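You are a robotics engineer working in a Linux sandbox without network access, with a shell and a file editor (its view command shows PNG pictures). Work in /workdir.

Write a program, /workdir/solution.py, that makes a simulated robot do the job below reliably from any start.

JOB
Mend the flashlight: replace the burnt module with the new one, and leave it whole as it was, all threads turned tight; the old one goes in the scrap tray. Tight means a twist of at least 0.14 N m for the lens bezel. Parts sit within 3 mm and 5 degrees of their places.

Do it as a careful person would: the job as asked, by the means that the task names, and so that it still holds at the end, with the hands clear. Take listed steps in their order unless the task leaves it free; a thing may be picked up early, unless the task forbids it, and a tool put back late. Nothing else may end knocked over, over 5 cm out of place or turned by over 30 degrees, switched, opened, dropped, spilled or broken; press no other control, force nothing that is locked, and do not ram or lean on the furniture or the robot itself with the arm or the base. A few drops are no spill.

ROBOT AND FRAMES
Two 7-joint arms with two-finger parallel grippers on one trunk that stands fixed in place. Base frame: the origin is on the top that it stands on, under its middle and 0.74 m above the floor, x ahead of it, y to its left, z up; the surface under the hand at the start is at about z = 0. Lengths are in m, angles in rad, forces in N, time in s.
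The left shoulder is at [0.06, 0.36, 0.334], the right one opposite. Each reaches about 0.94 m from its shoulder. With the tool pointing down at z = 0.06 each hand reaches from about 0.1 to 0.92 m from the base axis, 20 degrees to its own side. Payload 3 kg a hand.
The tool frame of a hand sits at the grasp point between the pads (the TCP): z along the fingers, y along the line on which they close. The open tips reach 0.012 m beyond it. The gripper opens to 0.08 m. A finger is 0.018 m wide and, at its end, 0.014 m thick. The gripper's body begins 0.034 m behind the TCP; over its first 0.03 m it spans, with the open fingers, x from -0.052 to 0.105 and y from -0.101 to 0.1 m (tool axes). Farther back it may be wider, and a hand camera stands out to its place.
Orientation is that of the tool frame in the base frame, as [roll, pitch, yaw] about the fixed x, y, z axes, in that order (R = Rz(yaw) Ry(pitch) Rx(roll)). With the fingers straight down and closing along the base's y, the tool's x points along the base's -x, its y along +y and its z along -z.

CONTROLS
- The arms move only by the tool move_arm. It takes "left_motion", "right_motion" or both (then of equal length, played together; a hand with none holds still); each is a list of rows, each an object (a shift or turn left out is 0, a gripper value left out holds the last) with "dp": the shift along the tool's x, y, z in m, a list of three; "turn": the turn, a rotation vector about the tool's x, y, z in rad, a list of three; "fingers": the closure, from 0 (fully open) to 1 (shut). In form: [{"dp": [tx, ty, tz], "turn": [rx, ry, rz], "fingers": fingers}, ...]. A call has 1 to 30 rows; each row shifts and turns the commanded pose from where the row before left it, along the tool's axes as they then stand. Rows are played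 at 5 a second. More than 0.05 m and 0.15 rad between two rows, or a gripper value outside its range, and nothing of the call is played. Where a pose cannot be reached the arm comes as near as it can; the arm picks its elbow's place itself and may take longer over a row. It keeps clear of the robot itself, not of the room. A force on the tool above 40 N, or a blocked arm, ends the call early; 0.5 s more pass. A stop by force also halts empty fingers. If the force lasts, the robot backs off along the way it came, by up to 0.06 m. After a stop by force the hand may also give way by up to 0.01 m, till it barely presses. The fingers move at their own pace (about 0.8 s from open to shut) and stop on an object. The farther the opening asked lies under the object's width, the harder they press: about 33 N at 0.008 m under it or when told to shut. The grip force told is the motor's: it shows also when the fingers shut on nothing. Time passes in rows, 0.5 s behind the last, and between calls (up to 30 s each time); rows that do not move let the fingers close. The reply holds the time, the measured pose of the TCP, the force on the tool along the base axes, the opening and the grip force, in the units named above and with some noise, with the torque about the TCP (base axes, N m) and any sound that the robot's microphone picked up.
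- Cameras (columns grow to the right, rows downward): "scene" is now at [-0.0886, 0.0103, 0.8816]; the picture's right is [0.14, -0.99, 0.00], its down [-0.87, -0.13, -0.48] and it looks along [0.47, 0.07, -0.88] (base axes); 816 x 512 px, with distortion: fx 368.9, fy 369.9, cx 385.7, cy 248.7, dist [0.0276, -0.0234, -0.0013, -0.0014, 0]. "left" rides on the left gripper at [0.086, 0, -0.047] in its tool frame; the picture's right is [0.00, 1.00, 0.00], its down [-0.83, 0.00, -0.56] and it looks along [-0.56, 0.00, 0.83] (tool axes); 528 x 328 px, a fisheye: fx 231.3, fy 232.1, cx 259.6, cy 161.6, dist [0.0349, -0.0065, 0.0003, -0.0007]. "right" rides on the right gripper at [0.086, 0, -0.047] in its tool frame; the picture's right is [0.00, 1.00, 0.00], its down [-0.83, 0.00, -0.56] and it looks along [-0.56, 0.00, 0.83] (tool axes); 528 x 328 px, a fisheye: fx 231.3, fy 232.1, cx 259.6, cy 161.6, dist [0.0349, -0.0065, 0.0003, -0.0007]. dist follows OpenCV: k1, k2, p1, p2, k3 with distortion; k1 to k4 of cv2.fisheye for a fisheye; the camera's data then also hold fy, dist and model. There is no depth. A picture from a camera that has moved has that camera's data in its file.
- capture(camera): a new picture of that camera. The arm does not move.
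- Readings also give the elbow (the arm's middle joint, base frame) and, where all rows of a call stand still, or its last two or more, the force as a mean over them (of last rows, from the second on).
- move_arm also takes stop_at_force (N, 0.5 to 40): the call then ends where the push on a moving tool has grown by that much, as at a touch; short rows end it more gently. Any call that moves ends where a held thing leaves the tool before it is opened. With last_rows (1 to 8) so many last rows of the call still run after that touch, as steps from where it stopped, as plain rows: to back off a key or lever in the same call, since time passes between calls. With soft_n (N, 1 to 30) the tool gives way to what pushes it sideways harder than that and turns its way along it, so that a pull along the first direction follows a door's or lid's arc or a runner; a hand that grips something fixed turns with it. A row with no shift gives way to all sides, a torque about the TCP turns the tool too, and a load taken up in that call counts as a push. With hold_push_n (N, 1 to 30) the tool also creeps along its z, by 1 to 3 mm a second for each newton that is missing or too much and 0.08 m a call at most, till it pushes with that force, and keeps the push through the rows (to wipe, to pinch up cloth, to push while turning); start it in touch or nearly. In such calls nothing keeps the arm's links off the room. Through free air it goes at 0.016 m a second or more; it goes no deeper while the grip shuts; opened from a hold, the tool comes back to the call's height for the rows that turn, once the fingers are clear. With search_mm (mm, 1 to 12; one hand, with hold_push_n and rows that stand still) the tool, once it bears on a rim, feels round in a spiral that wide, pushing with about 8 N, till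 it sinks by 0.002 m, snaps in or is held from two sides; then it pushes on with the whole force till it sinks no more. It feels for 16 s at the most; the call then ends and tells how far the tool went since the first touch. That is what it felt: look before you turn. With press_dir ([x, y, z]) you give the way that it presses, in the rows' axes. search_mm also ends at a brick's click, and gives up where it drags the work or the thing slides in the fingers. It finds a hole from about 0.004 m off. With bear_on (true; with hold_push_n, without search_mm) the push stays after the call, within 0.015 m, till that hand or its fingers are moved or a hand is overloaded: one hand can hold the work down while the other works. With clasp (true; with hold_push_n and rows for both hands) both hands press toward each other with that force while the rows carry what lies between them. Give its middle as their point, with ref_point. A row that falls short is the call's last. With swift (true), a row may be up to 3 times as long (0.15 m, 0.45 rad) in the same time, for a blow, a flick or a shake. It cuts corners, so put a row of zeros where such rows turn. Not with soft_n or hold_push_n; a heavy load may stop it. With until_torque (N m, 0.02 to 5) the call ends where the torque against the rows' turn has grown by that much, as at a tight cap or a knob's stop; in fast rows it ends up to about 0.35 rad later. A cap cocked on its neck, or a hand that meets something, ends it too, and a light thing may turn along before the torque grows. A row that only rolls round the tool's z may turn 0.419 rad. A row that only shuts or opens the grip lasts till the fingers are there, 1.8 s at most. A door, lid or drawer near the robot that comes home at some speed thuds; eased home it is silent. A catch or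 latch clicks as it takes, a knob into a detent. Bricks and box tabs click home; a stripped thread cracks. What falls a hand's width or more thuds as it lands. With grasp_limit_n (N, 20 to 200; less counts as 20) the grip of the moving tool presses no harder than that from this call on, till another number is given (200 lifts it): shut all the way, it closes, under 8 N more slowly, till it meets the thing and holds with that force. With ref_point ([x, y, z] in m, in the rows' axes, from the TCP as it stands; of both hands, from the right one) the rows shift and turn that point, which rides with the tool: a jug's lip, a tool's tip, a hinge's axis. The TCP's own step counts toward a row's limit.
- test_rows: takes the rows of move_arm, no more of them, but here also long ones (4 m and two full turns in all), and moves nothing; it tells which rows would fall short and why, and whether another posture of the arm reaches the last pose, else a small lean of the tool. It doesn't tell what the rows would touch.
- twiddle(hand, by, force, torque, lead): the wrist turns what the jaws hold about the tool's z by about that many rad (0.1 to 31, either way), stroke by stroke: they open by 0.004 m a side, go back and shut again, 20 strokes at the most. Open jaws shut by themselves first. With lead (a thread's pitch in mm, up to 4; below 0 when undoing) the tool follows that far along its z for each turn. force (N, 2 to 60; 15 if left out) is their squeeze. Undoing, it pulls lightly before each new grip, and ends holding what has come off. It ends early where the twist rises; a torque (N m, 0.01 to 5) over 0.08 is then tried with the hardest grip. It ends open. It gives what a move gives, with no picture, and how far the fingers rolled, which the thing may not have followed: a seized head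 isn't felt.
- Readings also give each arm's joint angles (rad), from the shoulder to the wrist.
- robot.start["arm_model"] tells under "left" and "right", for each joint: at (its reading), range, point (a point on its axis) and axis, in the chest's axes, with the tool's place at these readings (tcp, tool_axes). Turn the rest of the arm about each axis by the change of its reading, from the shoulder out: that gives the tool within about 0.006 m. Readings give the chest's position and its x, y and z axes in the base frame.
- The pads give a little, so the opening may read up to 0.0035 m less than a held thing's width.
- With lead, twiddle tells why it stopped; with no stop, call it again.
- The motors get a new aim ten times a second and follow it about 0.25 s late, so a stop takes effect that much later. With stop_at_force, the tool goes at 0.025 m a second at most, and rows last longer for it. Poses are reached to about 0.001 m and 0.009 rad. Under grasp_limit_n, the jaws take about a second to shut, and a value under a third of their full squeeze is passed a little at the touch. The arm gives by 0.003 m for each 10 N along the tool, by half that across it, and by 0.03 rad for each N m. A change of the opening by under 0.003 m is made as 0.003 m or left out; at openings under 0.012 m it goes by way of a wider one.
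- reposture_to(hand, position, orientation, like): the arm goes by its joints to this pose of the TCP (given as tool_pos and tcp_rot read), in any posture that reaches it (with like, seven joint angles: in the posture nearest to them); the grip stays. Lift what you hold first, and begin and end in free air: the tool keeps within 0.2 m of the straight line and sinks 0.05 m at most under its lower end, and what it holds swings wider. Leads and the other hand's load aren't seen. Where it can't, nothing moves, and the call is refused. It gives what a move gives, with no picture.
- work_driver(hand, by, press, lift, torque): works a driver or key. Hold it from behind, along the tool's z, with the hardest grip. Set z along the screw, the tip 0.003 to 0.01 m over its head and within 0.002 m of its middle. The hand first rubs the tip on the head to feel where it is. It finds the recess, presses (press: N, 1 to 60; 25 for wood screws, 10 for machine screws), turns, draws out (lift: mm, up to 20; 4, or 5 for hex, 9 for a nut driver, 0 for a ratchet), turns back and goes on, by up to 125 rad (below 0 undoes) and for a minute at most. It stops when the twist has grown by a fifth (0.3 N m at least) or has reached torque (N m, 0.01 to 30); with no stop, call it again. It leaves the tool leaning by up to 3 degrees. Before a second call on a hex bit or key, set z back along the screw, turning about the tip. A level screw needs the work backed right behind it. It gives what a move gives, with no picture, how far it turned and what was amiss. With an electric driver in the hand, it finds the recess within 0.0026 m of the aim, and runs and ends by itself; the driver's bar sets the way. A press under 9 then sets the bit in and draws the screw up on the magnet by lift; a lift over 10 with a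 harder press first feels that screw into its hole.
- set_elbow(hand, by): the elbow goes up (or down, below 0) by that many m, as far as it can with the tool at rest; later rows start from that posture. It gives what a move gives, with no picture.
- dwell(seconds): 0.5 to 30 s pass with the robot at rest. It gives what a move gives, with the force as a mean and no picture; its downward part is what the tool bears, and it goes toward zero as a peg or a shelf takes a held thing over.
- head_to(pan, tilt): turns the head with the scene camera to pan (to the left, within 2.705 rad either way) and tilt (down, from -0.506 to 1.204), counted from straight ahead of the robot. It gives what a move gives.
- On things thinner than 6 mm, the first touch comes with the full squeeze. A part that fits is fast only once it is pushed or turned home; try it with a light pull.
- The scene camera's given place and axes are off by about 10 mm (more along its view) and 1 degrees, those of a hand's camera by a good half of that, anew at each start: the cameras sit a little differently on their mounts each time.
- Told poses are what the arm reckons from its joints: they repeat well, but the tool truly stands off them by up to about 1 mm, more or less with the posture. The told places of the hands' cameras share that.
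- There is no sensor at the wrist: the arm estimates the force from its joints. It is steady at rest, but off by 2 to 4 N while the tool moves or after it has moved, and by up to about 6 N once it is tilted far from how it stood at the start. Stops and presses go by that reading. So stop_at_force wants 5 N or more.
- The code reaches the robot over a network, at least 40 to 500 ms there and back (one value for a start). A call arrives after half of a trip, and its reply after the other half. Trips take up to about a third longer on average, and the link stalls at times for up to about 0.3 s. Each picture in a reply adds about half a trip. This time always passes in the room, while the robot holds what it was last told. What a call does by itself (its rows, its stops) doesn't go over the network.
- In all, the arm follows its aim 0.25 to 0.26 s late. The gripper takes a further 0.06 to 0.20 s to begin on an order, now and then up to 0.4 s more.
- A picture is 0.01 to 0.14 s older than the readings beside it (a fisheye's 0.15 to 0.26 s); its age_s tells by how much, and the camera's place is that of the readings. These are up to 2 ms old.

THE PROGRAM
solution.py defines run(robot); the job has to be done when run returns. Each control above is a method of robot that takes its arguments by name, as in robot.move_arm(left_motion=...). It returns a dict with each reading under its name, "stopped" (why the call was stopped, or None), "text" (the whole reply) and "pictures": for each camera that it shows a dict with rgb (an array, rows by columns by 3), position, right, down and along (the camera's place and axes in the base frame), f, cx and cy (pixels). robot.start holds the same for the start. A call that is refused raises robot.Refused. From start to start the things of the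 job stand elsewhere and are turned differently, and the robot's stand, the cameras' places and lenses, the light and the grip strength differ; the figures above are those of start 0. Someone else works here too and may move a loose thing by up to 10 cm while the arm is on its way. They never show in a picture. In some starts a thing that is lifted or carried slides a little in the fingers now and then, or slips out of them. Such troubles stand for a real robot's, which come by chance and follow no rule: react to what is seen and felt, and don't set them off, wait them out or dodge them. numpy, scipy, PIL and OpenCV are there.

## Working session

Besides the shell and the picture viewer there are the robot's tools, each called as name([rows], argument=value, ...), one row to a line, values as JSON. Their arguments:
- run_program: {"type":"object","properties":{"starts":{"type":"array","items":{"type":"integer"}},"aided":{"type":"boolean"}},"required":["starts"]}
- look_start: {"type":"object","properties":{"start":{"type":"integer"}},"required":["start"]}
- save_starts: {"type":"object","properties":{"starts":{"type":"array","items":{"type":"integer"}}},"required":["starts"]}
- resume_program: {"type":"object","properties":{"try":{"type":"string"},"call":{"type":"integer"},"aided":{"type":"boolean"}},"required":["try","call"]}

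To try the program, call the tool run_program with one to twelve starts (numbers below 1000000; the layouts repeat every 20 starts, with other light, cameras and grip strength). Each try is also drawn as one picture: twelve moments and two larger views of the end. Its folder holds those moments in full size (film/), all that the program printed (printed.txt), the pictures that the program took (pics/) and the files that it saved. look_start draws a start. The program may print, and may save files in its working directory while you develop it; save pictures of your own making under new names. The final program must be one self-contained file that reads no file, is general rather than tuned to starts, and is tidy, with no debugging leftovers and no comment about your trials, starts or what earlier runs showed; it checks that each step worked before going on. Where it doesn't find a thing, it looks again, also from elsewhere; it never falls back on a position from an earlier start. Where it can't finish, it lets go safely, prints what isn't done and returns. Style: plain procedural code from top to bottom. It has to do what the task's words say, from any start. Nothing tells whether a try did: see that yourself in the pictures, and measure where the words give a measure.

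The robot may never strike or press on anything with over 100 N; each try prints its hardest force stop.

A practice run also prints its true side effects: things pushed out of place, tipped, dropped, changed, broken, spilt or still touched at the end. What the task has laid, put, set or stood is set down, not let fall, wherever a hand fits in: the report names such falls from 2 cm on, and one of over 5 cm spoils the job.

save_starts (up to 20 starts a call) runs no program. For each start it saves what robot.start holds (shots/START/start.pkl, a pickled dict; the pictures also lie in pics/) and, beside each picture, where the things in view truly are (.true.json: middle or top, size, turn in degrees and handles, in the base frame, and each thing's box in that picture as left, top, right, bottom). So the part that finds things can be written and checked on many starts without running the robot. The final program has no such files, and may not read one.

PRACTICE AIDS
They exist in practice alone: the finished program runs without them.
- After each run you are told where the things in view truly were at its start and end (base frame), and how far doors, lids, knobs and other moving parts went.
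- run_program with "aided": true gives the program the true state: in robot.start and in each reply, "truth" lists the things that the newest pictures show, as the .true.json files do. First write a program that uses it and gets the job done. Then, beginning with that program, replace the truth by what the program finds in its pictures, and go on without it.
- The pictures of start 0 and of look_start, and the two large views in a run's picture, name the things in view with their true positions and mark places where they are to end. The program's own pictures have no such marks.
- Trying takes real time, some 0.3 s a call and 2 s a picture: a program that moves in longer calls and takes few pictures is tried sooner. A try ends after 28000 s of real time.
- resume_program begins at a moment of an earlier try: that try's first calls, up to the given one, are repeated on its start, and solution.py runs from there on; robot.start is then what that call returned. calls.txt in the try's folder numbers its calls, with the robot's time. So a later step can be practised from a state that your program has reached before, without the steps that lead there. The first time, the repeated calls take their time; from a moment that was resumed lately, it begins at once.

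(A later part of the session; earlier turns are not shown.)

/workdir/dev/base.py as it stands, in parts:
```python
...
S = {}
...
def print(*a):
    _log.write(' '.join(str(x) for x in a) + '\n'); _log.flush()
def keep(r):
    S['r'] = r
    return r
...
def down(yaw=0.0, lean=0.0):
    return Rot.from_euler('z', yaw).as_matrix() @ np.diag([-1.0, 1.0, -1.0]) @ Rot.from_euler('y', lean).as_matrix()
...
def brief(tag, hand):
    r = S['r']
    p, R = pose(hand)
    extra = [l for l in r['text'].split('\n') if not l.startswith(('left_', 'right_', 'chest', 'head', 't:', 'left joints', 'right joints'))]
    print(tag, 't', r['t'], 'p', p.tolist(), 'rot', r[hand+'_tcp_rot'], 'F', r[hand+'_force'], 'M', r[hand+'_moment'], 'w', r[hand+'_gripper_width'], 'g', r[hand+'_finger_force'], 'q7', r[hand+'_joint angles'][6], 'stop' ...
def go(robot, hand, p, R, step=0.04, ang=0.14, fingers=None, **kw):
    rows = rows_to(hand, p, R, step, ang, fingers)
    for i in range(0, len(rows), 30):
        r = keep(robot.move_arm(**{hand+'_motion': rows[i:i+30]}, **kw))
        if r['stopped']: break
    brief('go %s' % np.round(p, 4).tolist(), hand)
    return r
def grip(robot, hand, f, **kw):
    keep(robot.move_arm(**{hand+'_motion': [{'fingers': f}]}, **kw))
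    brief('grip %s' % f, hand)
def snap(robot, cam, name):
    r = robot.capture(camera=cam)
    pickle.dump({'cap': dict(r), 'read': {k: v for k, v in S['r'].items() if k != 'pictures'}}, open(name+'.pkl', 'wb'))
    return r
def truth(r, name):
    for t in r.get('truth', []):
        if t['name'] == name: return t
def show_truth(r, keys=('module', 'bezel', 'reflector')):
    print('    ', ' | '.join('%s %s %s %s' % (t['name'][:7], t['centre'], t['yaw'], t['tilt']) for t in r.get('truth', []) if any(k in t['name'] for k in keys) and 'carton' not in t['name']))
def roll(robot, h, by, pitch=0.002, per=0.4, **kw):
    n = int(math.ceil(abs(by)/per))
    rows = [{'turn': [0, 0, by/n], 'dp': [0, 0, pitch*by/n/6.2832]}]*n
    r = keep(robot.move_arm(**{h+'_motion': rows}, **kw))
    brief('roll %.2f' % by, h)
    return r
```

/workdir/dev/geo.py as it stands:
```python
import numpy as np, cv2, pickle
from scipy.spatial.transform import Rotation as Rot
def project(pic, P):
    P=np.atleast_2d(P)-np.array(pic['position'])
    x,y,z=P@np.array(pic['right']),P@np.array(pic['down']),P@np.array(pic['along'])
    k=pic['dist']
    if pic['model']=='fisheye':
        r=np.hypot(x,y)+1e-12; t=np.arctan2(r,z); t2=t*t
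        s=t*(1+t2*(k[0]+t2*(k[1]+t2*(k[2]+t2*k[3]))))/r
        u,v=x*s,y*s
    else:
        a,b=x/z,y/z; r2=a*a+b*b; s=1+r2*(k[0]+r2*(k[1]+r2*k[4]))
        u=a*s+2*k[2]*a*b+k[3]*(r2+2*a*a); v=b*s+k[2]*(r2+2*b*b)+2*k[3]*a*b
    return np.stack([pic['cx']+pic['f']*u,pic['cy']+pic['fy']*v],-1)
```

```bash
cd /workdir; D=$(ls -d runs/* | tail -1); tail -4 $D/log.txt | cut -c1-600; cat > dev/v1.py <<EOF
from geo import *
ims=[]
for n in ['h0','h2','h3','h5']:
    d=pickle.load(open('/workdir/$D/'+n+'.pkl','rb')); pic=d['cap']['pictures']['left']; r=d['read']
    p=np.array(r['right_tool_pos']); R=Rot.from_euler('xyz',r['right_tcp_rot']).as_matrix()
    # resample on the tool plane that faces the camera, 0.5 mm a pixel
    a=np.arange(-0.17,0.17,0.0005); b=np.arange(-0.26,0.03,0.0005)
    if n=='h5': b=np.arange(-0.145,0.145,0.0005)
    A,B=np.meshgrid(a,b)
    T={'h0':np.stack([A,0*A,B],-1),'h3':np.stack([A,0*A,B],-1),'h2':np.stack([0*A,A,B],-1),'h5':np.stack([A,B,0*A-0.04],-1)}[n]
    uv=project(pic,T.reshape(-1,3)@R.T+p).reshape(*A.shape,2).astype(np.float32)
    im=cv2.remap(pic['rgb'][...,::-1].copy(),uv[...,0],uv[...,1],cv2.INTER_CUBIC)[:580]
    for g in np.arange(-0.25,0.2,0.05):
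        x=int(round((g-a[0])/0.0005)); y=int(round((g-b[0])/0.0005))
        c=(0,0,255) if abs(g)<1e-6 else (0,200,0)
        cv2.line(im,(x,0),(x,999),c,1); cv2.line(im,(0,y),(999,y),c,1)
    ims.append(im)
cv2.imwrite('/workdir/my/z.png',np.vstack([np.hstack(ims[:2]),np.hstack(ims[2:])]))
EOF
cd dev; python3 v1.py
```

```text
go [0.4, -0.12, 0.36] t 22.5 p [0.3993, -0.1198, 0.3601] rot [3.14, 0.803, -1.571] F [2.2, -1.5, 0.4] M [0.22, 0.2, 0.2] w 0.0356 g 0.1 q7 -1.618 stop None 
go [0.4, -0.1, 0.36] t 24.2 p [0.4002, -0.1001, 0.3598] rot [3.133, 1.496, -1.579] F [3.8, -1.6, 0.6] M [0.1, -0.07, 0.09] w 0.0356 g 0.1 q7 -2.375 stop None 
{'stopped': None, 'text': 'every row is in reach', 'every row is in reach': '', 'truth': [{'name': 'new module', 'centre': [0.45, 0.044, 0.013], 'size': [0.022, 0.022, 0.022], 'yaw': 136.0, 'tilt': 0, 'foot_top_z': [0.002, 0.024]}, {'name': 'reflector', 'centre': [0.325, -0.03, 0.144], 'size': [0.044, 0.044, 0.028], 'yaw': -90.0, 'tilt': 0, 'foot_top_z': [0.13, 0.158]}, {'name': 'lens bezel', 'centre': [0.325, -0.03, 0.142], 'size': [0.056, 0.056, 0.043], 'yaw': -90.0, 'tilt': 0, 'foot_top_z': [0.12, 0.163]}, {'name': 'scrap tray', 'top': [0.358, 0.127, 0.006], 'size': [0.114, 0.094], 'yaw': -
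{'stopped': None, 'text': 'every row is in reach', 'every row is in reach': '', 'truth': [{'name': 'new module', 'centre': [0.45, 0.044, 0.013], 'size': [0.022, 0.022, 0.022], 'yaw': 136.0, 'tilt': 0, 'foot_top_z': [0.002, 0.024]}, {'name': 'reflector', 'centre': [0.325, -0.03, 0.144], 'size': [0.044, 0.044, 0.028], 'yaw': -90.0, 'tilt': 0, 'foot_top_z': [0.13, 0.158]}, {'name': 'lens bezel', 'centre': [0.325, -0.03, 0.142], 'size': [0.056, 0.056, 0.043], 'yaw': -90.0, 'tilt': 0, 'foot_top_z': [0.12, 0.163]}, {'name': 'scrap tray', 'top': [0.358, 0.127, 0.006], 'size': [0.114, 0.094], 'yaw': -
```

View /workdir/my/z.png

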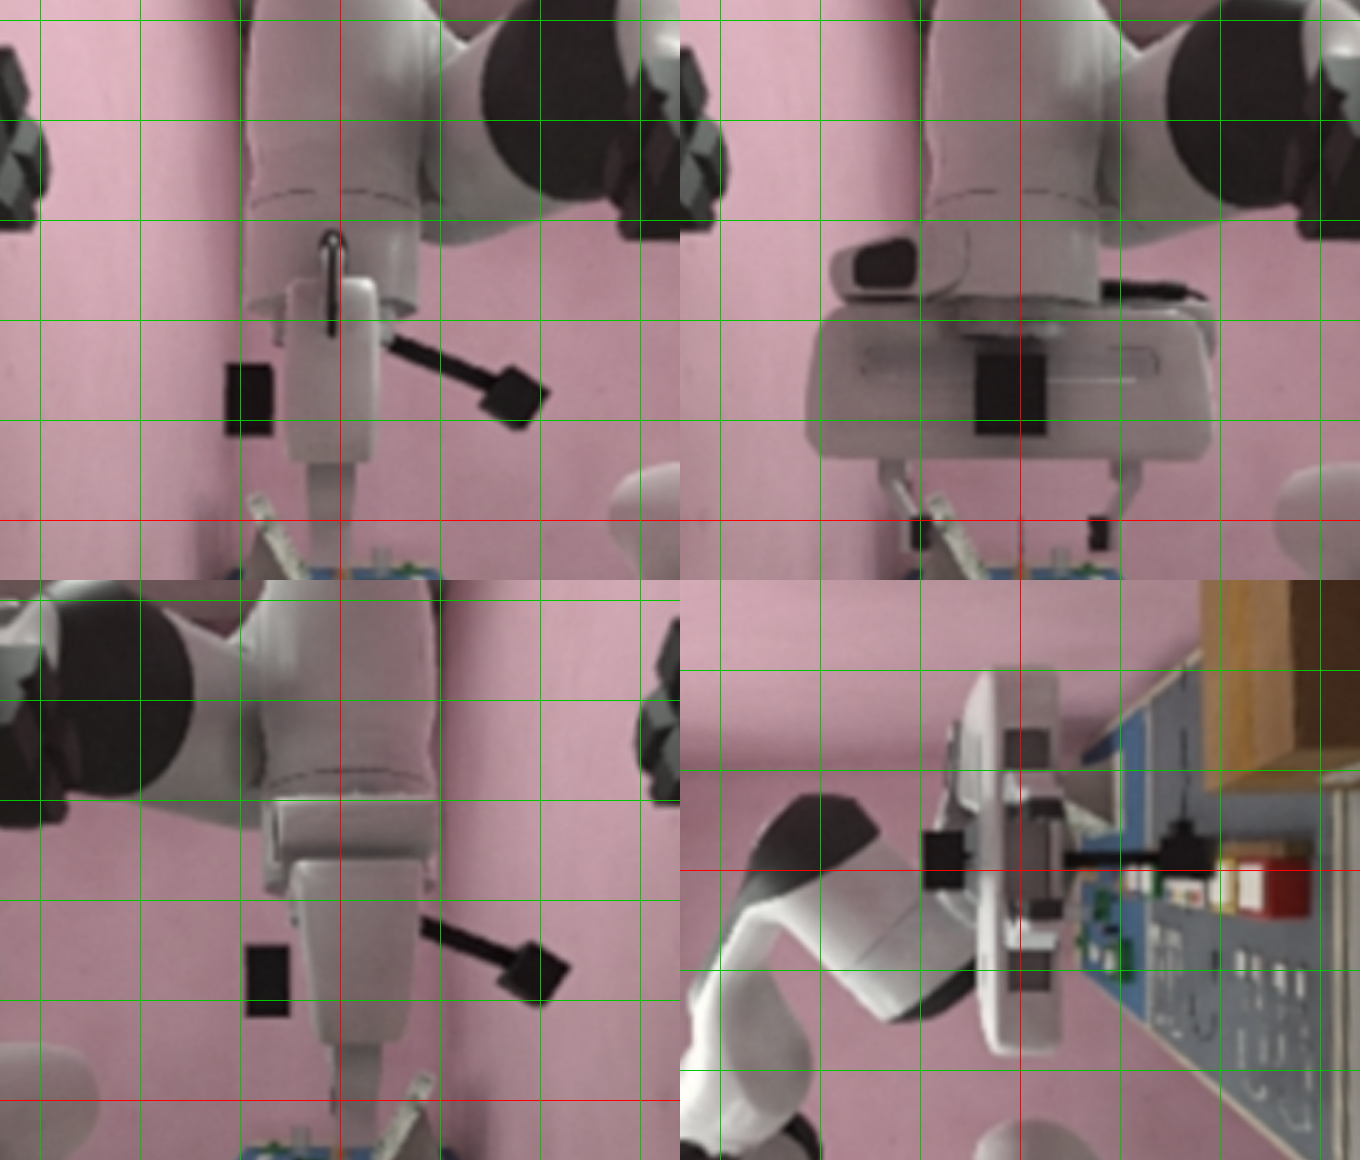

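```bash
cd /workdir/dev; cat > e10.py <<'EOF'
def run(robot):
    keep(robot.start)
    F = np.array([0.325, -0.03])
    h = 'right'
    show_truth(S['r'])
    R = down(1.2)
    go(robot, h, [0.30, -0.12, 0.30], R)
    print(S['r']['right_joint angles'], S['r']['right_elbow'])
    keep(robot.reposture_to(hand=h, position=[0.28, -0.18, 0.25], orientation=Rot.from_matrix(R).as_euler('xyz').tolist(), like=[0.68, -0.5, 0, 2.7, 0, 1.0, -0.5]))
    brief('rep', h); print(S['r']['right_joint angles'], S['r']['right_elbow'])
    for i in range(3):
        c = truth(S['r'], 'reflector')['centre']
        grip(robot, h, 0.1)
        r = go(robot, h, [c[0], c[1], 0.2], R)
        r = go(robot, h, [c[0], c[1], 0.05], R)
        print(S['r']['right_joint angles'], S['r']['right_elbow'])
        r = go(robot, h, [c[0], c[1], 0.02], R, stop_at_force=10)
        print(S['r']['right_joint angles'], S['r']['right_elbow'])
        grip(robot, h, 1.0)
        r = go(robot, h, [c[0], c[1], 0.19], R); show_truth(r, ['refl'])
        if not r['stopped']: break
    r = go(robot, h, [F[0], F[1], 0.18], R); show_truth(r, ['refl'])
    r = snap(robot, h, 'g11')
    for off in ([0.004, 0], [0.003, 0], [0.002, 0], [0, 0.002], [0.0, 0]):
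        print('OFFSET', off)
        r = go(robot, h, [F[0]+off[0], F[1]+off[1], 0.165], R, step=0.005)
        r = go(robot, h, [F[0]+off[0], F[1]+off[1], 0.144], R, step=0.001, stop_at_force=6); show_truth(r, ['refl'])
        if off[0] == off[1] == 0: break
        r = go(robot, h, [F[0]+off[0], F[1]+off[1], 0.165], R, step=0.005)
    grip(robot, h, 0.1)
    r = go(robot, h, [F[0], F[1], 0.22], R); show_truth(r)
    r = snap(robot, h, 'g12')
    r = go(robot, h, [0.40, -0.3, 0.36], down(0))
    h = 'left'
    R = down(-0.3)
    r = go(robot, h, [F[0], F[1], 0.25], R)
    r = go(robot, h, [F[0], F[1], 0.20], R); show_truth(r, ['bezel'])
    r = snap(robot, h, 'g13')
    for off in ([0.005, 0], [0.0035, 0], [0.0, 0]):
        print('OFFSET', off)
        r = go(robot, h, [F[0]+off[0], F[1]+off[1], 0.2], R, step=0.005)
        r = go(robot, h, [F[0]+off[0], F[1]+off[1], 0.15], R, step=0.002, stop_at_force=6); show_truth(r, ['refl', 'bezel'])
        if off[0] == off[1] == 0: break
        r = go(robot, h, [F[0]+off[0], F[1]+off[1], 0.2], R, step=0.005)
    r = snap(robot, h, 'g14')
EOF
cat base.py e10.py > ../solution.py
```

```text
(no output)
```

resume_program(try="009_start0", call=154, aided=true)

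```text
start 0: the program ran to its end; ended at 276 s after 40 calls; force stops 0; side effects: lamp bezel is still touched; picture: runs/012_start0/film.png
truly, at the start (base frame, m): new module middle [0.45, 0.044, 0.013], turned 136.0 degrees; reflector middle [0.325, -0.03, 0.144], turned -90.0 degrees; lens bezel middle [0.325, -0.03, 0.142], turned -90.0 degrees; burnt module middle [0.325, -0.03, 0.131], turned -90.0 degrees; scrap tray top [0.358, 0.127, 0.006], turned -78.0 degrees; carton of reflectors middle [0.59, -0.435, 0.075], turned -94.0 degrees; flashlight leaflet middle [0.619, -0.011, 0.135], turned -85.0 degrees; brass thumb nut middle [0.44, 0.34, 0.009], turned -90.0 degrees; brass thumb nut middle [0.44, 0.415, 0.009], turned -90.0 degrees
truly, at the end (base frame, m): reflector middle [0.326, -0.03, 0.144], turned -90.0 degrees; lens bezel middle [0.326, -0.03, 0.146], turned -81.0 degrees; burnt module middle [0.368, 0.139, 0.017], turned -148.0 degrees; scrap tray top [0.358, 0.127, 0.006], turned -78.0 degrees; flashlight middle [0.325, -0.03, 0.071], turned -90.0 degrees; scrap tray middle [0.358, 0.127, 0.016], turned -78.0 degrees; flashlight leaflet middle [0.619, -0.011, 0.135], turned -85.0 degrees; short led strip middle [0.31, 0.312, 0.027], turned 180.0 degrees; carton of reflectors middle [0.59, -0.435, 0.075], turned -94.0 degrees; short led strip middle [0.31, 0.343, 0.027], turned 180.0 degrees; brass thumb nut middle [0.44, 0.34, 0.009], turned -90.0 degrees; short led strip middle [0.31, 0.374, 0.027], turned 180.0 degrees
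```

```bash
cd /workdir; D=$(ls -d runs/* | tail -1); cat $D/log.txt | sed 's/rot \[[^]]*\] //; s/M \[[^]]*\] //' | cut -c1-130 | grep -v 'go.*stop None'; tail -1 $D/calls.txt
```

```text
     new mod [0.324, -0.03, 0.131] 136.0 0 | reflect [0.28, -0.18, 0.016] -91.0 0 | lens be [0.301, 0.25, 0.289] -155.0 0 | burnt 
[-1.335, 1.035, 2.222, 2.69, -0.775, 1.337, 0.243] [0.181, -0.5841, 0.5391]
rep t 209.8 p [0.28, -0.1799, 0.2503] F [1.0, 0.4, -0.3] w 0.0356 g 0.1 q7 -0.581 stop None 
[0.595, -0.778, 0.106, 2.978, 0.093, 0.941, -0.581] [-0.0801, -0.444, 0.617]
grip 0.1 t 210.9 p [0.28, -0.1799, 0.2502] F [1.1, 0.4, -0.2] w 0.0718 g 0.1 q7 -0.581 stop None 
[-0.689, -0.785, 1.861, 2.889, 1.602, 0.742, -1.538] [-0.0751, -0.1459, 0.541]
[-0.82, -0.841, 2.019, 2.836, 1.728, 0.754, -1.604] [-0.063, -0.12, 0.518]
grip 1.0 t 218.1 p [0.28, -0.1804, 0.0201] F [0.2, -0.3, -0.2] w 0.044 g 33.0 q7 -1.606 stop None 
     reflect [0.279, -0.18, 0.186] -90.0 1
     reflect [0.326, -0.03, 0.177] -90.0 1
OFFSET [0.004, 0]
go [0.329, -0.03, 0.144] t 224.9 p [0.3289, -0.0301, 0.1601] F [0.2, -0.3, 0.5] w 0.044 g 33.1 q7 -1.056 stop stopped in row 8 (ri
     reflect [0.329, -0.03, 0.156] -91.0 0
OFFSET [0.003, 0]
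go [0.328, -0.03, 0.144] t 228.8 p [0.3284, -0.0294, 0.1602] F [0.1, 0.3, 0.9] w 0.044 g 33.2 q7 -1.056 stop stopped in row 8 (rig
     reflect [0.328, -0.03, 0.156] -90.0 1
OFFSET [0.002, 0]
go [0.327, -0.03, 0.144] t 235.0 p [0.3268, -0.0296, 0.1483] F [0.6, 0.0, 0.5] w 0.044 g 33.7 q7 -1.065 stop stopped in row 21 (ri
     reflect [0.327, -0.03, 0.144] -90.0 0
OFFSET [0, 0.002]
go [0.325, -0.028, 0.144] t 241.8 p [0.3249, -0.0285, 0.1483] F [0.1, 0.8, 1.5] w 0.044 g 32.9 q7 -1.054 stop stopped in row 20 (r
     reflect [0.325, -0.028, 0.144] -90.0 0
OFFSET [0.0, 0]
go [0.325, -0.03, 0.144] t 248.6 p [0.3253, -0.0306, 0.148] F [0.2, 0.4, 0.2] w 0.044 g 33.3 q7 -1.045 stop stopped in row 20 (rig
     reflect [0.325, -0.031, 0.144] -91.0 0
grip 0.1 t 249.8 p [0.3252, -0.0306, 0.148] F [0.1, 0.4, -0.3] w 0.0721 g 0.0 q7 -1.045 stop None 
     new mod [0.325, -0.03, 0.131] 135.0 0 | reflect [0.325, -0.031, 0.144] -91.0 0 | lens be [0.301, 0.25, 0.289] -154.0 0 | burn
     lens be [0.325, -0.03, 0.19] -82.0 1
OFFSET [0.005, 0]
go [0.33, -0.03, 0.15] t 260.4 p [0.3304, -0.0297, 0.1901] F [0.5, 1.6, 2.0] w 0.0559 g 33.1 q7 0.675 stop stopped in row 8 (left 
     reflect [0.325, -0.031, 0.144] -91.0 0 | lens be [0.33, -0.03, 0.179] -82.0 0
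OFFSET [0.0035, 0]
go [0.3285, -0.03, 0.15] t 267.4 p [0.3281, -0.0296, 0.162] F [0.0, 1.0, 1.3] w 0.0559 g 32.8 q7 0.73 stop stopped in row 23 (left
     reflect [0.326, -0.03, 0.144] -90.0 0 | lens be [0.328, -0.03, 0.151] -81.0 0
OFFSET [0.0, 0]
go [0.325, -0.03, 0.15] t 275.6 p [0.3258, -0.0302, 0.1571] F [0.1, 1.9, 1.3] w 0.0559 g 33.1 q7 0.745 stop stopped in row 23 (lef
     reflect [0.326, -0.03, 0.144] -90.0 0 | lens be [0.326, -0.03, 0.146] -81.0 0
194 275.7 s capture
```

```bash
cd /workdir/dev; cat > e11.py <<'EOF'
def run(robot):
    keep(robot.start)
    h = 'left'
    r = roll(robot, h, 3.14, pitch=0.0015, until_torque=0.15); show_truth(r, ['bezel', 'reflec'])
    for k in range(6):
        grip(robot, h, 0.1)
        q7 = S['r'][h+'_joint angles'][6]
        roll(robot, h, q7 - 0.8, pitch=0)
        grip(robot, h, 1.0)
        r = roll(robot, h, 3.14, pitch=0.0015, per=0.2, until_torque=0.15); show_truth(r, ['bezel', 'reflec'])
        if r['stopped']: print(r['stopped']); break
    grip(robot, h, 0.1)
    r = keep(robot.dwell(seconds=1)); brief('dwell', h); show_truth(r, ['bezel', 'reflec'])
    grip(robot, h, 1.0)
    for i in range(30):
        r = roll(robot, h, 0.03, pitch=0.0015, per=0.015); show_truth(r, ['bezel', 'reflec'])
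EOF
cat base.py e11.py > ../solution.py
```

```text
(no output)
```

resume_program(try="012_start0", call=193, aided=true)

```text
start 0: the program ran to its end; ended at 320 s after 38 calls; force stops 0; side effects: lamp bezel is still touched; picture: runs/013_start0/film.png
truly, at the start (base frame, m): new module middle [0.45, 0.044, 0.013], turned 136.0 degrees; reflector middle [0.325, -0.03, 0.144], turned -90.0 degrees; lens bezel middle [0.325, -0.03, 0.142], turned -90.0 degrees; burnt module middle [0.325, -0.03, 0.131], turned -90.0 degrees; scrap tray top [0.358, 0.127, 0.006], turned -78.0 degrees; carton of reflectors middle [0.59, -0.435, 0.075], turned -94.0 degrees; flashlight leaflet middle [0.619, -0.011, 0.135], turned -85.0 degrees; brass thumb nut middle [0.44, 0.34, 0.009], turned -90.0 degrees; brass thumb nut middle [0.44, 0.415, 0.009], turned -90.0 degrees
truly, at the end (base frame, m): new module middle [0.325, -0.03, 0.131], turned 133.0 degrees; reflector middle [0.326, -0.03, 0.144], turned -92.0 degrees; lens bezel middle [0.325, -0.03, 0.145], turned -22.0 degrees; burnt module middle [0.368, 0.139, 0.017], turned -148.0 degrees; scrap tray top [0.358, 0.127, 0.006], turned -78.0 degrees; flashlight middle [0.325, -0.03, 0.071], turned -91.0 degrees; scrap tray middle [0.358, 0.127, 0.016], turned -78.0 degrees; flashlight leaflet middle [0.619, -0.011, 0.135], turned -85.0 degrees; short led strip middle [0.31, 0.312, 0.027], turned 180.0 degrees; carton of reflectors middle [0.59, -0.435, 0.075], turned -94.0 degrees; short led strip middle [0.31, 0.343, 0.027], turned 180.0 degrees; brass thumb nut middle [0.44, 0.34, 0.009], turned -90.0 degrees; short led strip middle [0.31, 0.374, 0.027], turned 180.0 degrees
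```

```bash
cd /workdir; D=$(ls -d runs/* | tail -1); cat $D/log.txt | grep -v '^grip\|^roll -' | sed 's/rot \[[^,]*,[^,]*,//; s/ w 0.*q7/ q7/; s/ t [0-9.]* p \[[^,]*,[^,]*,/ z/; s/stop None//' | tr -d '\n' | sed 's/roll/\nroll/g; s/dwell/\ndwell/; s/reflect \[[^]]*\]/refl/g; s/lens be \[[^,]*,[^,]*,/bez/g' | cut -c1-260
```

```text
roll 3.14 z 0.1564]  -0.286] F [-0.3, 1.7, 1.0] M [-0.12, 0.22, 0.09] q7 -2.34       refl -91.0 0 | bez 0.146] 99.0 0
roll 3.14 z 0.1559]  1.628] F [-0.3, 1.6, 1.1] M [-0.27, 0.01, 0.14] q7 -0.457 stop stopped in row 8 (left hand): the torque grew by the amount asked; the commanded pose is now the measured one ['stopped in row 8 (left hand): the torque grew by the amount aske
dwell z 0.1557]  1.628] F [-0.3, 1.4, 1.0] M [-0.26, 0.02, 0.11] q7 -0.457       refl -89.0 0 | bez 0.145] 29.0 0
roll 0.03 z 0.1557]  1.599] F [-0.8, 1.6, 1.0] M [-0.29, -0.11, 0.2] q7 -0.487       refl -91.0 0 | bez 0.145] 27.0 0
roll 0.03 z 0.1557]  1.569] F [-0.8, 1.7, 1.1] M [-0.26, -0.06, 0.17] q7 -0.517       refl -92.0 0 | bez 0.145] 26.0 0
roll 0.03 z 0.1557]  1.539] F [-1.0, 1.9, 0.8] M [-0.18, -0.03, 0.14] q7 -0.546       refl -92.0 0 | bez 0.145] 24.0 0
roll 0.03 z 0.1557]  1.51] F [-1.1, 1.4, 0.7] M [-0.11, 0.0, 0.14] q7 -0.576       refl -92.0 0 | bez 0.145] 22.0 0
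roll 0.03 z 0.1557]  1.478] F [-1.0, 1.3, 1.5] M [-0.2, 0.01, 0.01] q7 -0.607       refl -92.0 0 | bez 0.145] 20.0 0
roll 0.03 z 0.1557]  1.449] F [-1.0, 1.4, 1.3] M [-0.22, -0.04, 0.07] q7 -0.637       refl -92.0 0 | bez 0.145] 19.0 0
roll 0.03 z 0.1557]  1.417] F [-0.6, 1.5, 1.1] M [-0.27, -0.05, 0.11] q7 -0.667       refl -92.0 0 | bez 0.145] 17.0 0
roll 0.03 z 0.1557]  1.387] F [-0.6, 1.2, 0.9] M [-0.14, -0.01, 0.11] q7 -0.696       refl -92.0 0 | bez 0.145] 15.0 0
roll 0.03 z 0.1556]  1.36] F [-0.5, 1.1, 0.7] M [-0.16, 0.0, 0.11] q7 -0.726       refl -92.0 0 | bez 0.145] 14.0 0
roll 0.03 z 0.1556]  1.333] F [-0.1, 1.4, 1.1] M [-0.14, -0.01, 0.09] q7 -0.75       refl -92.0 0 | bez 0.145] 12.0 0
roll 0.03 z 0.1556]  1.302] F [-0.7, 1.4, 0.7] M [-0.1, -0.13, 0.11] q7 -0.784       refl -92.0 0 | bez 0.145] 10.0 0
roll 0.03 z 0.1556]  1.269] F [-1.2, 1.6, 0.7] M [-0.16, -0.18, 0.17] q7 -0.815       refl -92.0 0 | bez 0.145] 8.0 0
roll 0.03 z 0.1556]  1.241] F [-0.7, 1.2, 0.9] M [-0.17, -0.16, 0.17] q7 -0.845       refl -92.0 0 | bez 0.145] 7.0 0
roll 0.03 z 0.1556]  1.211] F [-0.6, 0.9, 1.0] M [-0.05, -0.07, 0.21] q7 -0.874       refl -92.0 0 | bez 0.145] 5.0 0
roll 0.03 z 0.1556]  1.178] F [-0.6, 0.8, 1.2] M [-0.04, -0.04, 0.16] q7 -0.906       refl -92.0 0 | bez 0.145] 3.0 0
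roll 0.03 z 0.1556]  1.15] F [0.0, 0.7, 1.2] M [0.04, 0.0, 0.18] q7 -0.935       refl -92.0 0 | bez 0.145] 2.0 0
roll 0.03 z 0.1556]  1.121] F [0.7, 1.1, 1.0] M [-0.01, 0.08, 0.18] q7 -0.965       refl -92.0 0 | bez 0.145] 0.0 0
roll 0.03 z 0.1556]  1.087] F [0.2, 1.1, 0.9] M [-0.02, 0.01, 0.08] q7 -0.997       refl -92.0 0 | bez 0.145] -2.0 0
roll 0.03 z 0.1556]  1.065] F [0.5, 1.3, 1.0] M [-0.01, 0.04, 0.07] q7 -1.019       refl -92.0 0 | bez 0.145] -3.0 0
roll 0.03 z 0.1556]  1.033] F [0.4, 1.2, 0.8] M [-0.03, 0.01, 0.11] q7 -1.051       refl -92.0 0 | bez 0.145] -5.0 0
roll 0.03 z 0.1556]  1.002] F [0.2, 0.7, 0.3] M [-0.03, -0.02, 0.21] q7 -1.082       refl -92.0 0 | bez 0.145] -7.0 0
roll 0.03 z 0.1556]  0.97] F [-0.1, 1.1, -0.1] M [-0.13, -0.01, 0.21] q7 -1.114       refl -92.0 0 | bez 0.145] -9.0 0
roll 0.03 z 0.1555]  0.939] F [-0.3, 1.0, -0.3] M [-0.06, -0.1, 0.15] q7 -1.145       refl -92.0 0 | bez 0.145] -10.0 0
roll 0.03 z 0.1556]  0.911] F [-0.2, 1.3, 0.0] M [-0.08, -0.1, 0.12] q7 -1.171       refl -92.0 0 | bez 0.145] -12.0 0
roll 0.03 z 0.1556]  0.876] F [0.1, 0.9, 0.5] M [-0.01, -0.01, 0.07] q7 -1.206       refl -92.0 0 | bez 0.145] -14.0 0
roll 0.03 z 0.1555]  0.853] F [0.0, 0.8, 0.0] M [-0.03, 0.05, 0.04] q7 -1.229       refl -92.0 0 | bez 0.145] -15.0 0
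roll 0.03 z 0.1555]  0.822] F [-0.5, 0.7, -0.5] M [-0.03, 0.03, 0.06] q7 -1.262       refl -92.0 0 | bez 0.145] -17.0 0
roll 0.03 z 0.1555]  0.791] F [-0.1, 0.6, 0.0] M [-0.04, 0.02, 0.03] q7 -1.293       refl -92.0 0 | bez 0.145] -19.0 0
roll 0.03 z 0.1555]  0.759] F [-0.4, -0.3, -1.0] M [-0.22, -0.11, 0.05] q7 -1.325       refl -92.0 0 | bez 0.145] -21.0 0
roll 0.03 z 0.1555]  0.735] F [-0.8, 1.4, -0.7] M [-0.12, 0.13, 0.05] q7 -1.342       refl -92.0 0 | bez 0.145] -22.0 0
```

```bash
cd /workdir/dev; tail -1 ../runs/013_start0/calls.txt; cat > e12.py <<'EOF'
def run(robot):
    keep(robot.start)
    h = 'left'
    for k in range(6):
        grip(robot, h, 0.1)
        q7 = S['r'][h+'_joint angles'][6]
        roll(robot, h, q7 - 0.8, pitch=0)
        grip(robot, h, 1.0)
        r = roll(robot, h, 3.0, pitch=0.0015, per=0.1, until_torque=0.35); show_truth(r, ['bezel', 'reflec'])
        if r['stopped']: break
    r = keep(robot.dwell(seconds=1)); brief('dwell', h); show_truth(r, ['bezel', 'reflec'])
    grip(robot, h, 0.1)
    r = keep(robot.dwell(seconds=1)); brief('dwell', h); show_truth(r, ['bezel', 'reflec'])
    grip(robot, h, 1.0)
    for i in range(22):
        r = roll(robot, h, 0.03, pitch=0.0015, per=0.015); show_truth(r, ['bezel', 'reflec'])
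EOF
cat base.py e12.py > ../solution.py
```

```text
231 319.8 s move_arm
```

resume_program(try="013_start0", call=231, aided=true)

```text
start 0: the program ran to its end; ended at 409 s after 46 calls; force stops 0; side effects: lamp bezel is still touched; picture: runs/014_start0/film.png
truly, at the start (base frame, m): new module middle [0.45, 0.044, 0.013], turned 136.0 degrees; reflector middle [0.325, -0.03, 0.144], turned -90.0 degrees; lens bezel middle [0.325, -0.03, 0.142], turned -90.0 degrees; burnt module middle [0.325, -0.03, 0.131], turned -90.0 degrees; scrap tray top [0.358, 0.127, 0.006], turned -78.0 degrees; carton of reflectors middle [0.59, -0.435, 0.075], turned -94.0 degrees; flashlight leaflet middle [0.619, -0.011, 0.135], turned -85.0 degrees; brass thumb nut middle [0.44, 0.34, 0.009], turned -90.0 degrees; brass thumb nut middle [0.44, 0.415, 0.009], turned -90.0 degrees
truly, at the end (base frame, m): new module middle [0.325, -0.03, 0.131], turned 132.0 degrees; reflector middle [0.326, -0.03, 0.144], turned -93.0 degrees; lens bezel middle [0.325, -0.03, 0.142], turned -85.0 degrees; burnt module middle [0.368, 0.139, 0.017], turned -148.0 degrees; scrap tray top [0.358, 0.127, 0.006], turned -78.0 degrees; flashlight middle [0.325, -0.03, 0.071], turned -92.0 degrees; scrap tray middle [0.358, 0.127, 0.016], turned -78.0 degrees; flashlight leaflet middle [0.619, -0.011, 0.135], turned -85.0 degrees; short led strip middle [0.31, 0.312, 0.027], turned 180.0 degrees; carton of reflectors middle [0.59, -0.435, 0.075], turned -94.0 degrees; short led strip middle [0.31, 0.343, 0.027], turned 180.0 degrees; brass thumb nut middle [0.44, 0.34, 0.009], turned -90.0 degrees; short led strip middle [0.31, 0.374, 0.027], turned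 180.0 degrees
```

```bash
cd /workdir; D=$(ls -d runs/* | tail -1); cat $D/log.txt | grep -v '^grip\|^roll -' | sed 's/rot \[[^,]*,[^,]*,//; s/ w 0.*q7/ q7/; s/ t [0-9.]* p \[[^,]*,[^,]*,/ z/; s/stop None//; s/stop stopped in row \([0-9]*\).*/STOP \1/' | tr -d '\n' | sed 's/roll/\nroll/g; s/dwell/\ndwell/g; s/reflect \[[^]]*\]/refl/g; s/lens be \[[^,]*,[^,]*,/bez/g' | cut -c1-260
```

```text
roll 3.00 z 0.1553]  -0.117] F [-0.9, -0.6, 1.2] M [-0.22, 0.25, 0.01] q7 -2.185       refl -91.0 0 | bez 0.145] 166.0 0
roll 3.00 z 0.1549]  -0.141] F [0.0, 1.2, 0.2] M [-0.19, 0.34, -0.01] q7 -2.213       refl -92.0 0 | bez 0.144] -6.0 0
roll 3.00 z 0.1556]  -0.136] F [-1.0, 0.0, 0.1] M [-0.26, -0.12, 0.11] q7 -2.21       refl -92.0 0 | bez 0.143] -177.0 0
roll 3.00 z 0.1552]  -0.126] F [0.6, 2.1, 0.0] M [-0.12, 0.04, -0.01] q7 -2.203       refl -92.0 0 | bez 0.143] 11.0 0
roll 3.00 z 0.1556]  1.195] F [0.0, 0.7, 0.5] M [0.1, -0.11, 0.0] q7 -0.902 STOP 18     refl -92.0 0 | bez 0.142] -85.0 0
dwell z 0.1556]  1.195] F [-0.1, 0.7, 0.6] M [0.09, -0.11, -0.02] q7 -0.901       refl -92.0 0 | bez 0.142] -85.0 0
dwell z 0.1555]  1.195] F [-0.2, 0.3, 0.2] M [0.06, -0.12, -0.01] q7 -0.901       refl -92.0 0 | bez 0.142] -85.0 0
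roll 0.03 z 0.1555]  1.189] F [-0.4, 0.0, 0.1] M [0.02, -0.12, 0.54] q7 -0.909       refl -92.0 0 | bez 0.142] -85.0 0
roll 0.03 z 0.1556]  1.168] F [0.6, 1.0, -0.1] M [0.04, 0.03, 0.73] q7 -0.934       refl -92.0 0 | bez 0.142] -85.0 0
roll 0.03 z 0.1556]  1.131] F [0.0, 2.3, 1.0] M [-0.01, 0.09, 0.78] q7 -0.97       refl -92.0 0 | bez 0.142] -85.0 0
roll 0.03 z 0.1557]  1.108] F [0.3, 0.5, 0.8] M [-0.01, 0.01, 0.79] q7 -0.991       refl -92.0 0 | bez 0.142] -85.0 0
roll 0.03 z 0.1557]  1.068] F [-0.3, 1.6, 0.3] M [-0.08, -0.01, 0.75] q7 -1.033       refl -92.0 0 | bez 0.142] -85.0 0
roll 0.03 z 0.1557]  1.06] F [0.3, 0.8, 0.0] M [-0.07, -0.07, 1.34] q7 -1.04       refl -93.0 0 | bez 0.142] -85.0 0
roll 0.03 z 0.1558]  1.021] F [-0.3, 1.2, -0.2] M [-0.11, -0.04, 1.2] q7 -1.075       refl -92.0 0 | bez 0.142] -85.0 0
roll 0.03 z 0.1556]  0.997] F [1.3, 1.9, -1.2] M [-0.06, 0.05, 1.32] q7 -1.103       refl -93.0 0 | bez 0.142] -85.0 0
roll 0.03 z 0.1557]  0.969] F [0.9, 1.5, -0.8] M [-0.01, 0.08, 1.4] q7 -1.129       refl -93.0 0 | bez 0.142] -85.0 0
roll 0.03 z 0.1558]  0.939] F [0.3, 0.8, -0.3] M [-0.05, 0.06, 1.48] q7 -1.161       refl -93.0 0 | bez 0.142] -85.0 0
roll 0.03 z 0.1558]  0.906] F [2.0, 2.4, -0.3] M [-0.1, -0.01, 1.22] q7 -1.192       refl -92.0 0 | bez 0.142] -85.0 0
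roll 0.03 z 0.1558]  0.874] F [0.8, 1.8, -0.5] M [-0.08, 0.04, 1.18] q7 -1.223       refl -92.0 0 | bez 0.142] -85.0 0
roll 0.03 z 0.1559]  0.838] F [0.8, 1.4, 0.3] M [-0.05, -0.08, 1.07] q7 -1.26       refl -92.0 0 | bez 0.142] -85.0 0
roll 0.03 z 0.1558]  0.808] F [-1.3, 0.2, 2.9] M [-0.13, -0.01, 1.08] q7 -1.29       refl -92.0 0 | bez 0.142] -85.0 0
roll 0.03 z 0.1559]  0.769] F [-1.1, 1.1, 3.1] M [-0.18, 0.06, 0.97] q7 -1.328       refl -92.0 0 | bez 0.142] -85.0 0
roll 0.03 z 0.1559]  0.748] F [2.0, 1.7, 0.8] M [-0.12, 0.13, 0.92] q7 -1.344       refl -92.0 0 | bez 0.142] -85.0 0
roll 0.03 z 0.1559]  0.716] F [0.6, 1.0, 3.8] M [-0.09, 0.11, 0.92] q7 -1.377       refl -92.0 0 | bez 0.142] -85.0 0
roll 0.03 z 0.1559]  0.679] F [-0.9, 0.0, 4.6] M [0.03, 0.04, 0.63] q7 -1.412       refl -92.0 0 | bez 0.142] -85.0 0
roll 0.03 z 0.1559]  0.669] F [0.2, 0.3, 4.1] M [0.03, 0.07, 1.23] q7 -1.422       refl -92.0 0 | bez 0.142] -85.0 0
roll 0.03 z 0.1559]  0.634] F [-0.2, -0.1, 4.1] M [0.1, 0.04, 1.03] q7 -1.457       refl -92.0 0 | bez 0.142] -85.0 0
roll 0.03 z 0.156]  0.612] F [0.6, 0.5, 3.6] M [0.09, -0.02, 1.34] q7 -1.48       refl -93.0 0 | bez 0.142] -85.0 0
roll 0.03 z 0.156]  0.585] F [1.1, 0.3, 3.4] M [0.14, -0.01, 1.3] q7 -1.51       refl -93.0 0 | bez 0.142] -85.0 0
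```

```bash
cd /workdir/dev; cat >> geo.py <<'EOF'
def ortho(pic,c,half,z,res=0.0005):
    a=np.arange(-half,half,res); A,B=np.meshgrid(a,a,indexing='ij')
    P=np.stack([c[0]-A,c[1]-B,0*A+z],-1)
    uv=project(pic,P.reshape(-1,3)).reshape(*A.shape,2).astype(np.float32)
    return cv2.remap(np.ascontiguousarray(pic['rgb'][...,::-1]),uv[...,0],uv[...,1],cv2.INTER_CUBIC)
def hit(pic,uv,z):
    from scipy.optimize import least_squares
    return least_squares(lambda p:(project(pic,[p[0],p[1],z])[0]-uv),[0.3,0]).x
EOF
python3 - <<'EOF'
from geo import *
pic=pickle.load(open('/workdir/shots/0/start.pkl','rb'))['pictures']['scene']
for uv,z in [((356,92),.267),((528,98),.267),((356,205),.002),((503,212),.002),((314,304),0),((531,336),0),((352,146),0),((527,165),0)]:
    print(uv,hit(pic,np.array(uv),z).round(3))
ims=[]
for d,n,h in [('004_start0','b2','right'),('004_start0','b3','right')]:
    pic=pickle.load(open(f'/workdir/runs/{d}/{n}.pkl','rb'))['cap']['pictures'][h]
    for z in (0.012,0.05,0.06):
        im=ortho(pic,(0.325,-0.03),0.08,z,0.0004)
        for g in range(0,400,50):
            cv2.line(im,(g,0),(g,400),(0,150,0),1); cv2.line(im,(0,g),(400,g),(0,150,0),1)
        ims.append(im)
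cv2.imwrite('/workdir/my/z.png',np.vstack([np.hstack(ims[:3]),np.hstack(ims[3:])]))
EOF
```

```text
(356, 92) [0.662 0.192]
(528, 98) [ 0.7   -0.223]
(356, 205) [0.514 0.184]
(503, 212) [ 0.55  -0.237]
(314, 304) [0.204 0.234]
(531, 336) [ 0.2   -0.301]
(352, 146) [0.738 0.239]
(527, 165) [ 0.738 -0.311]
```

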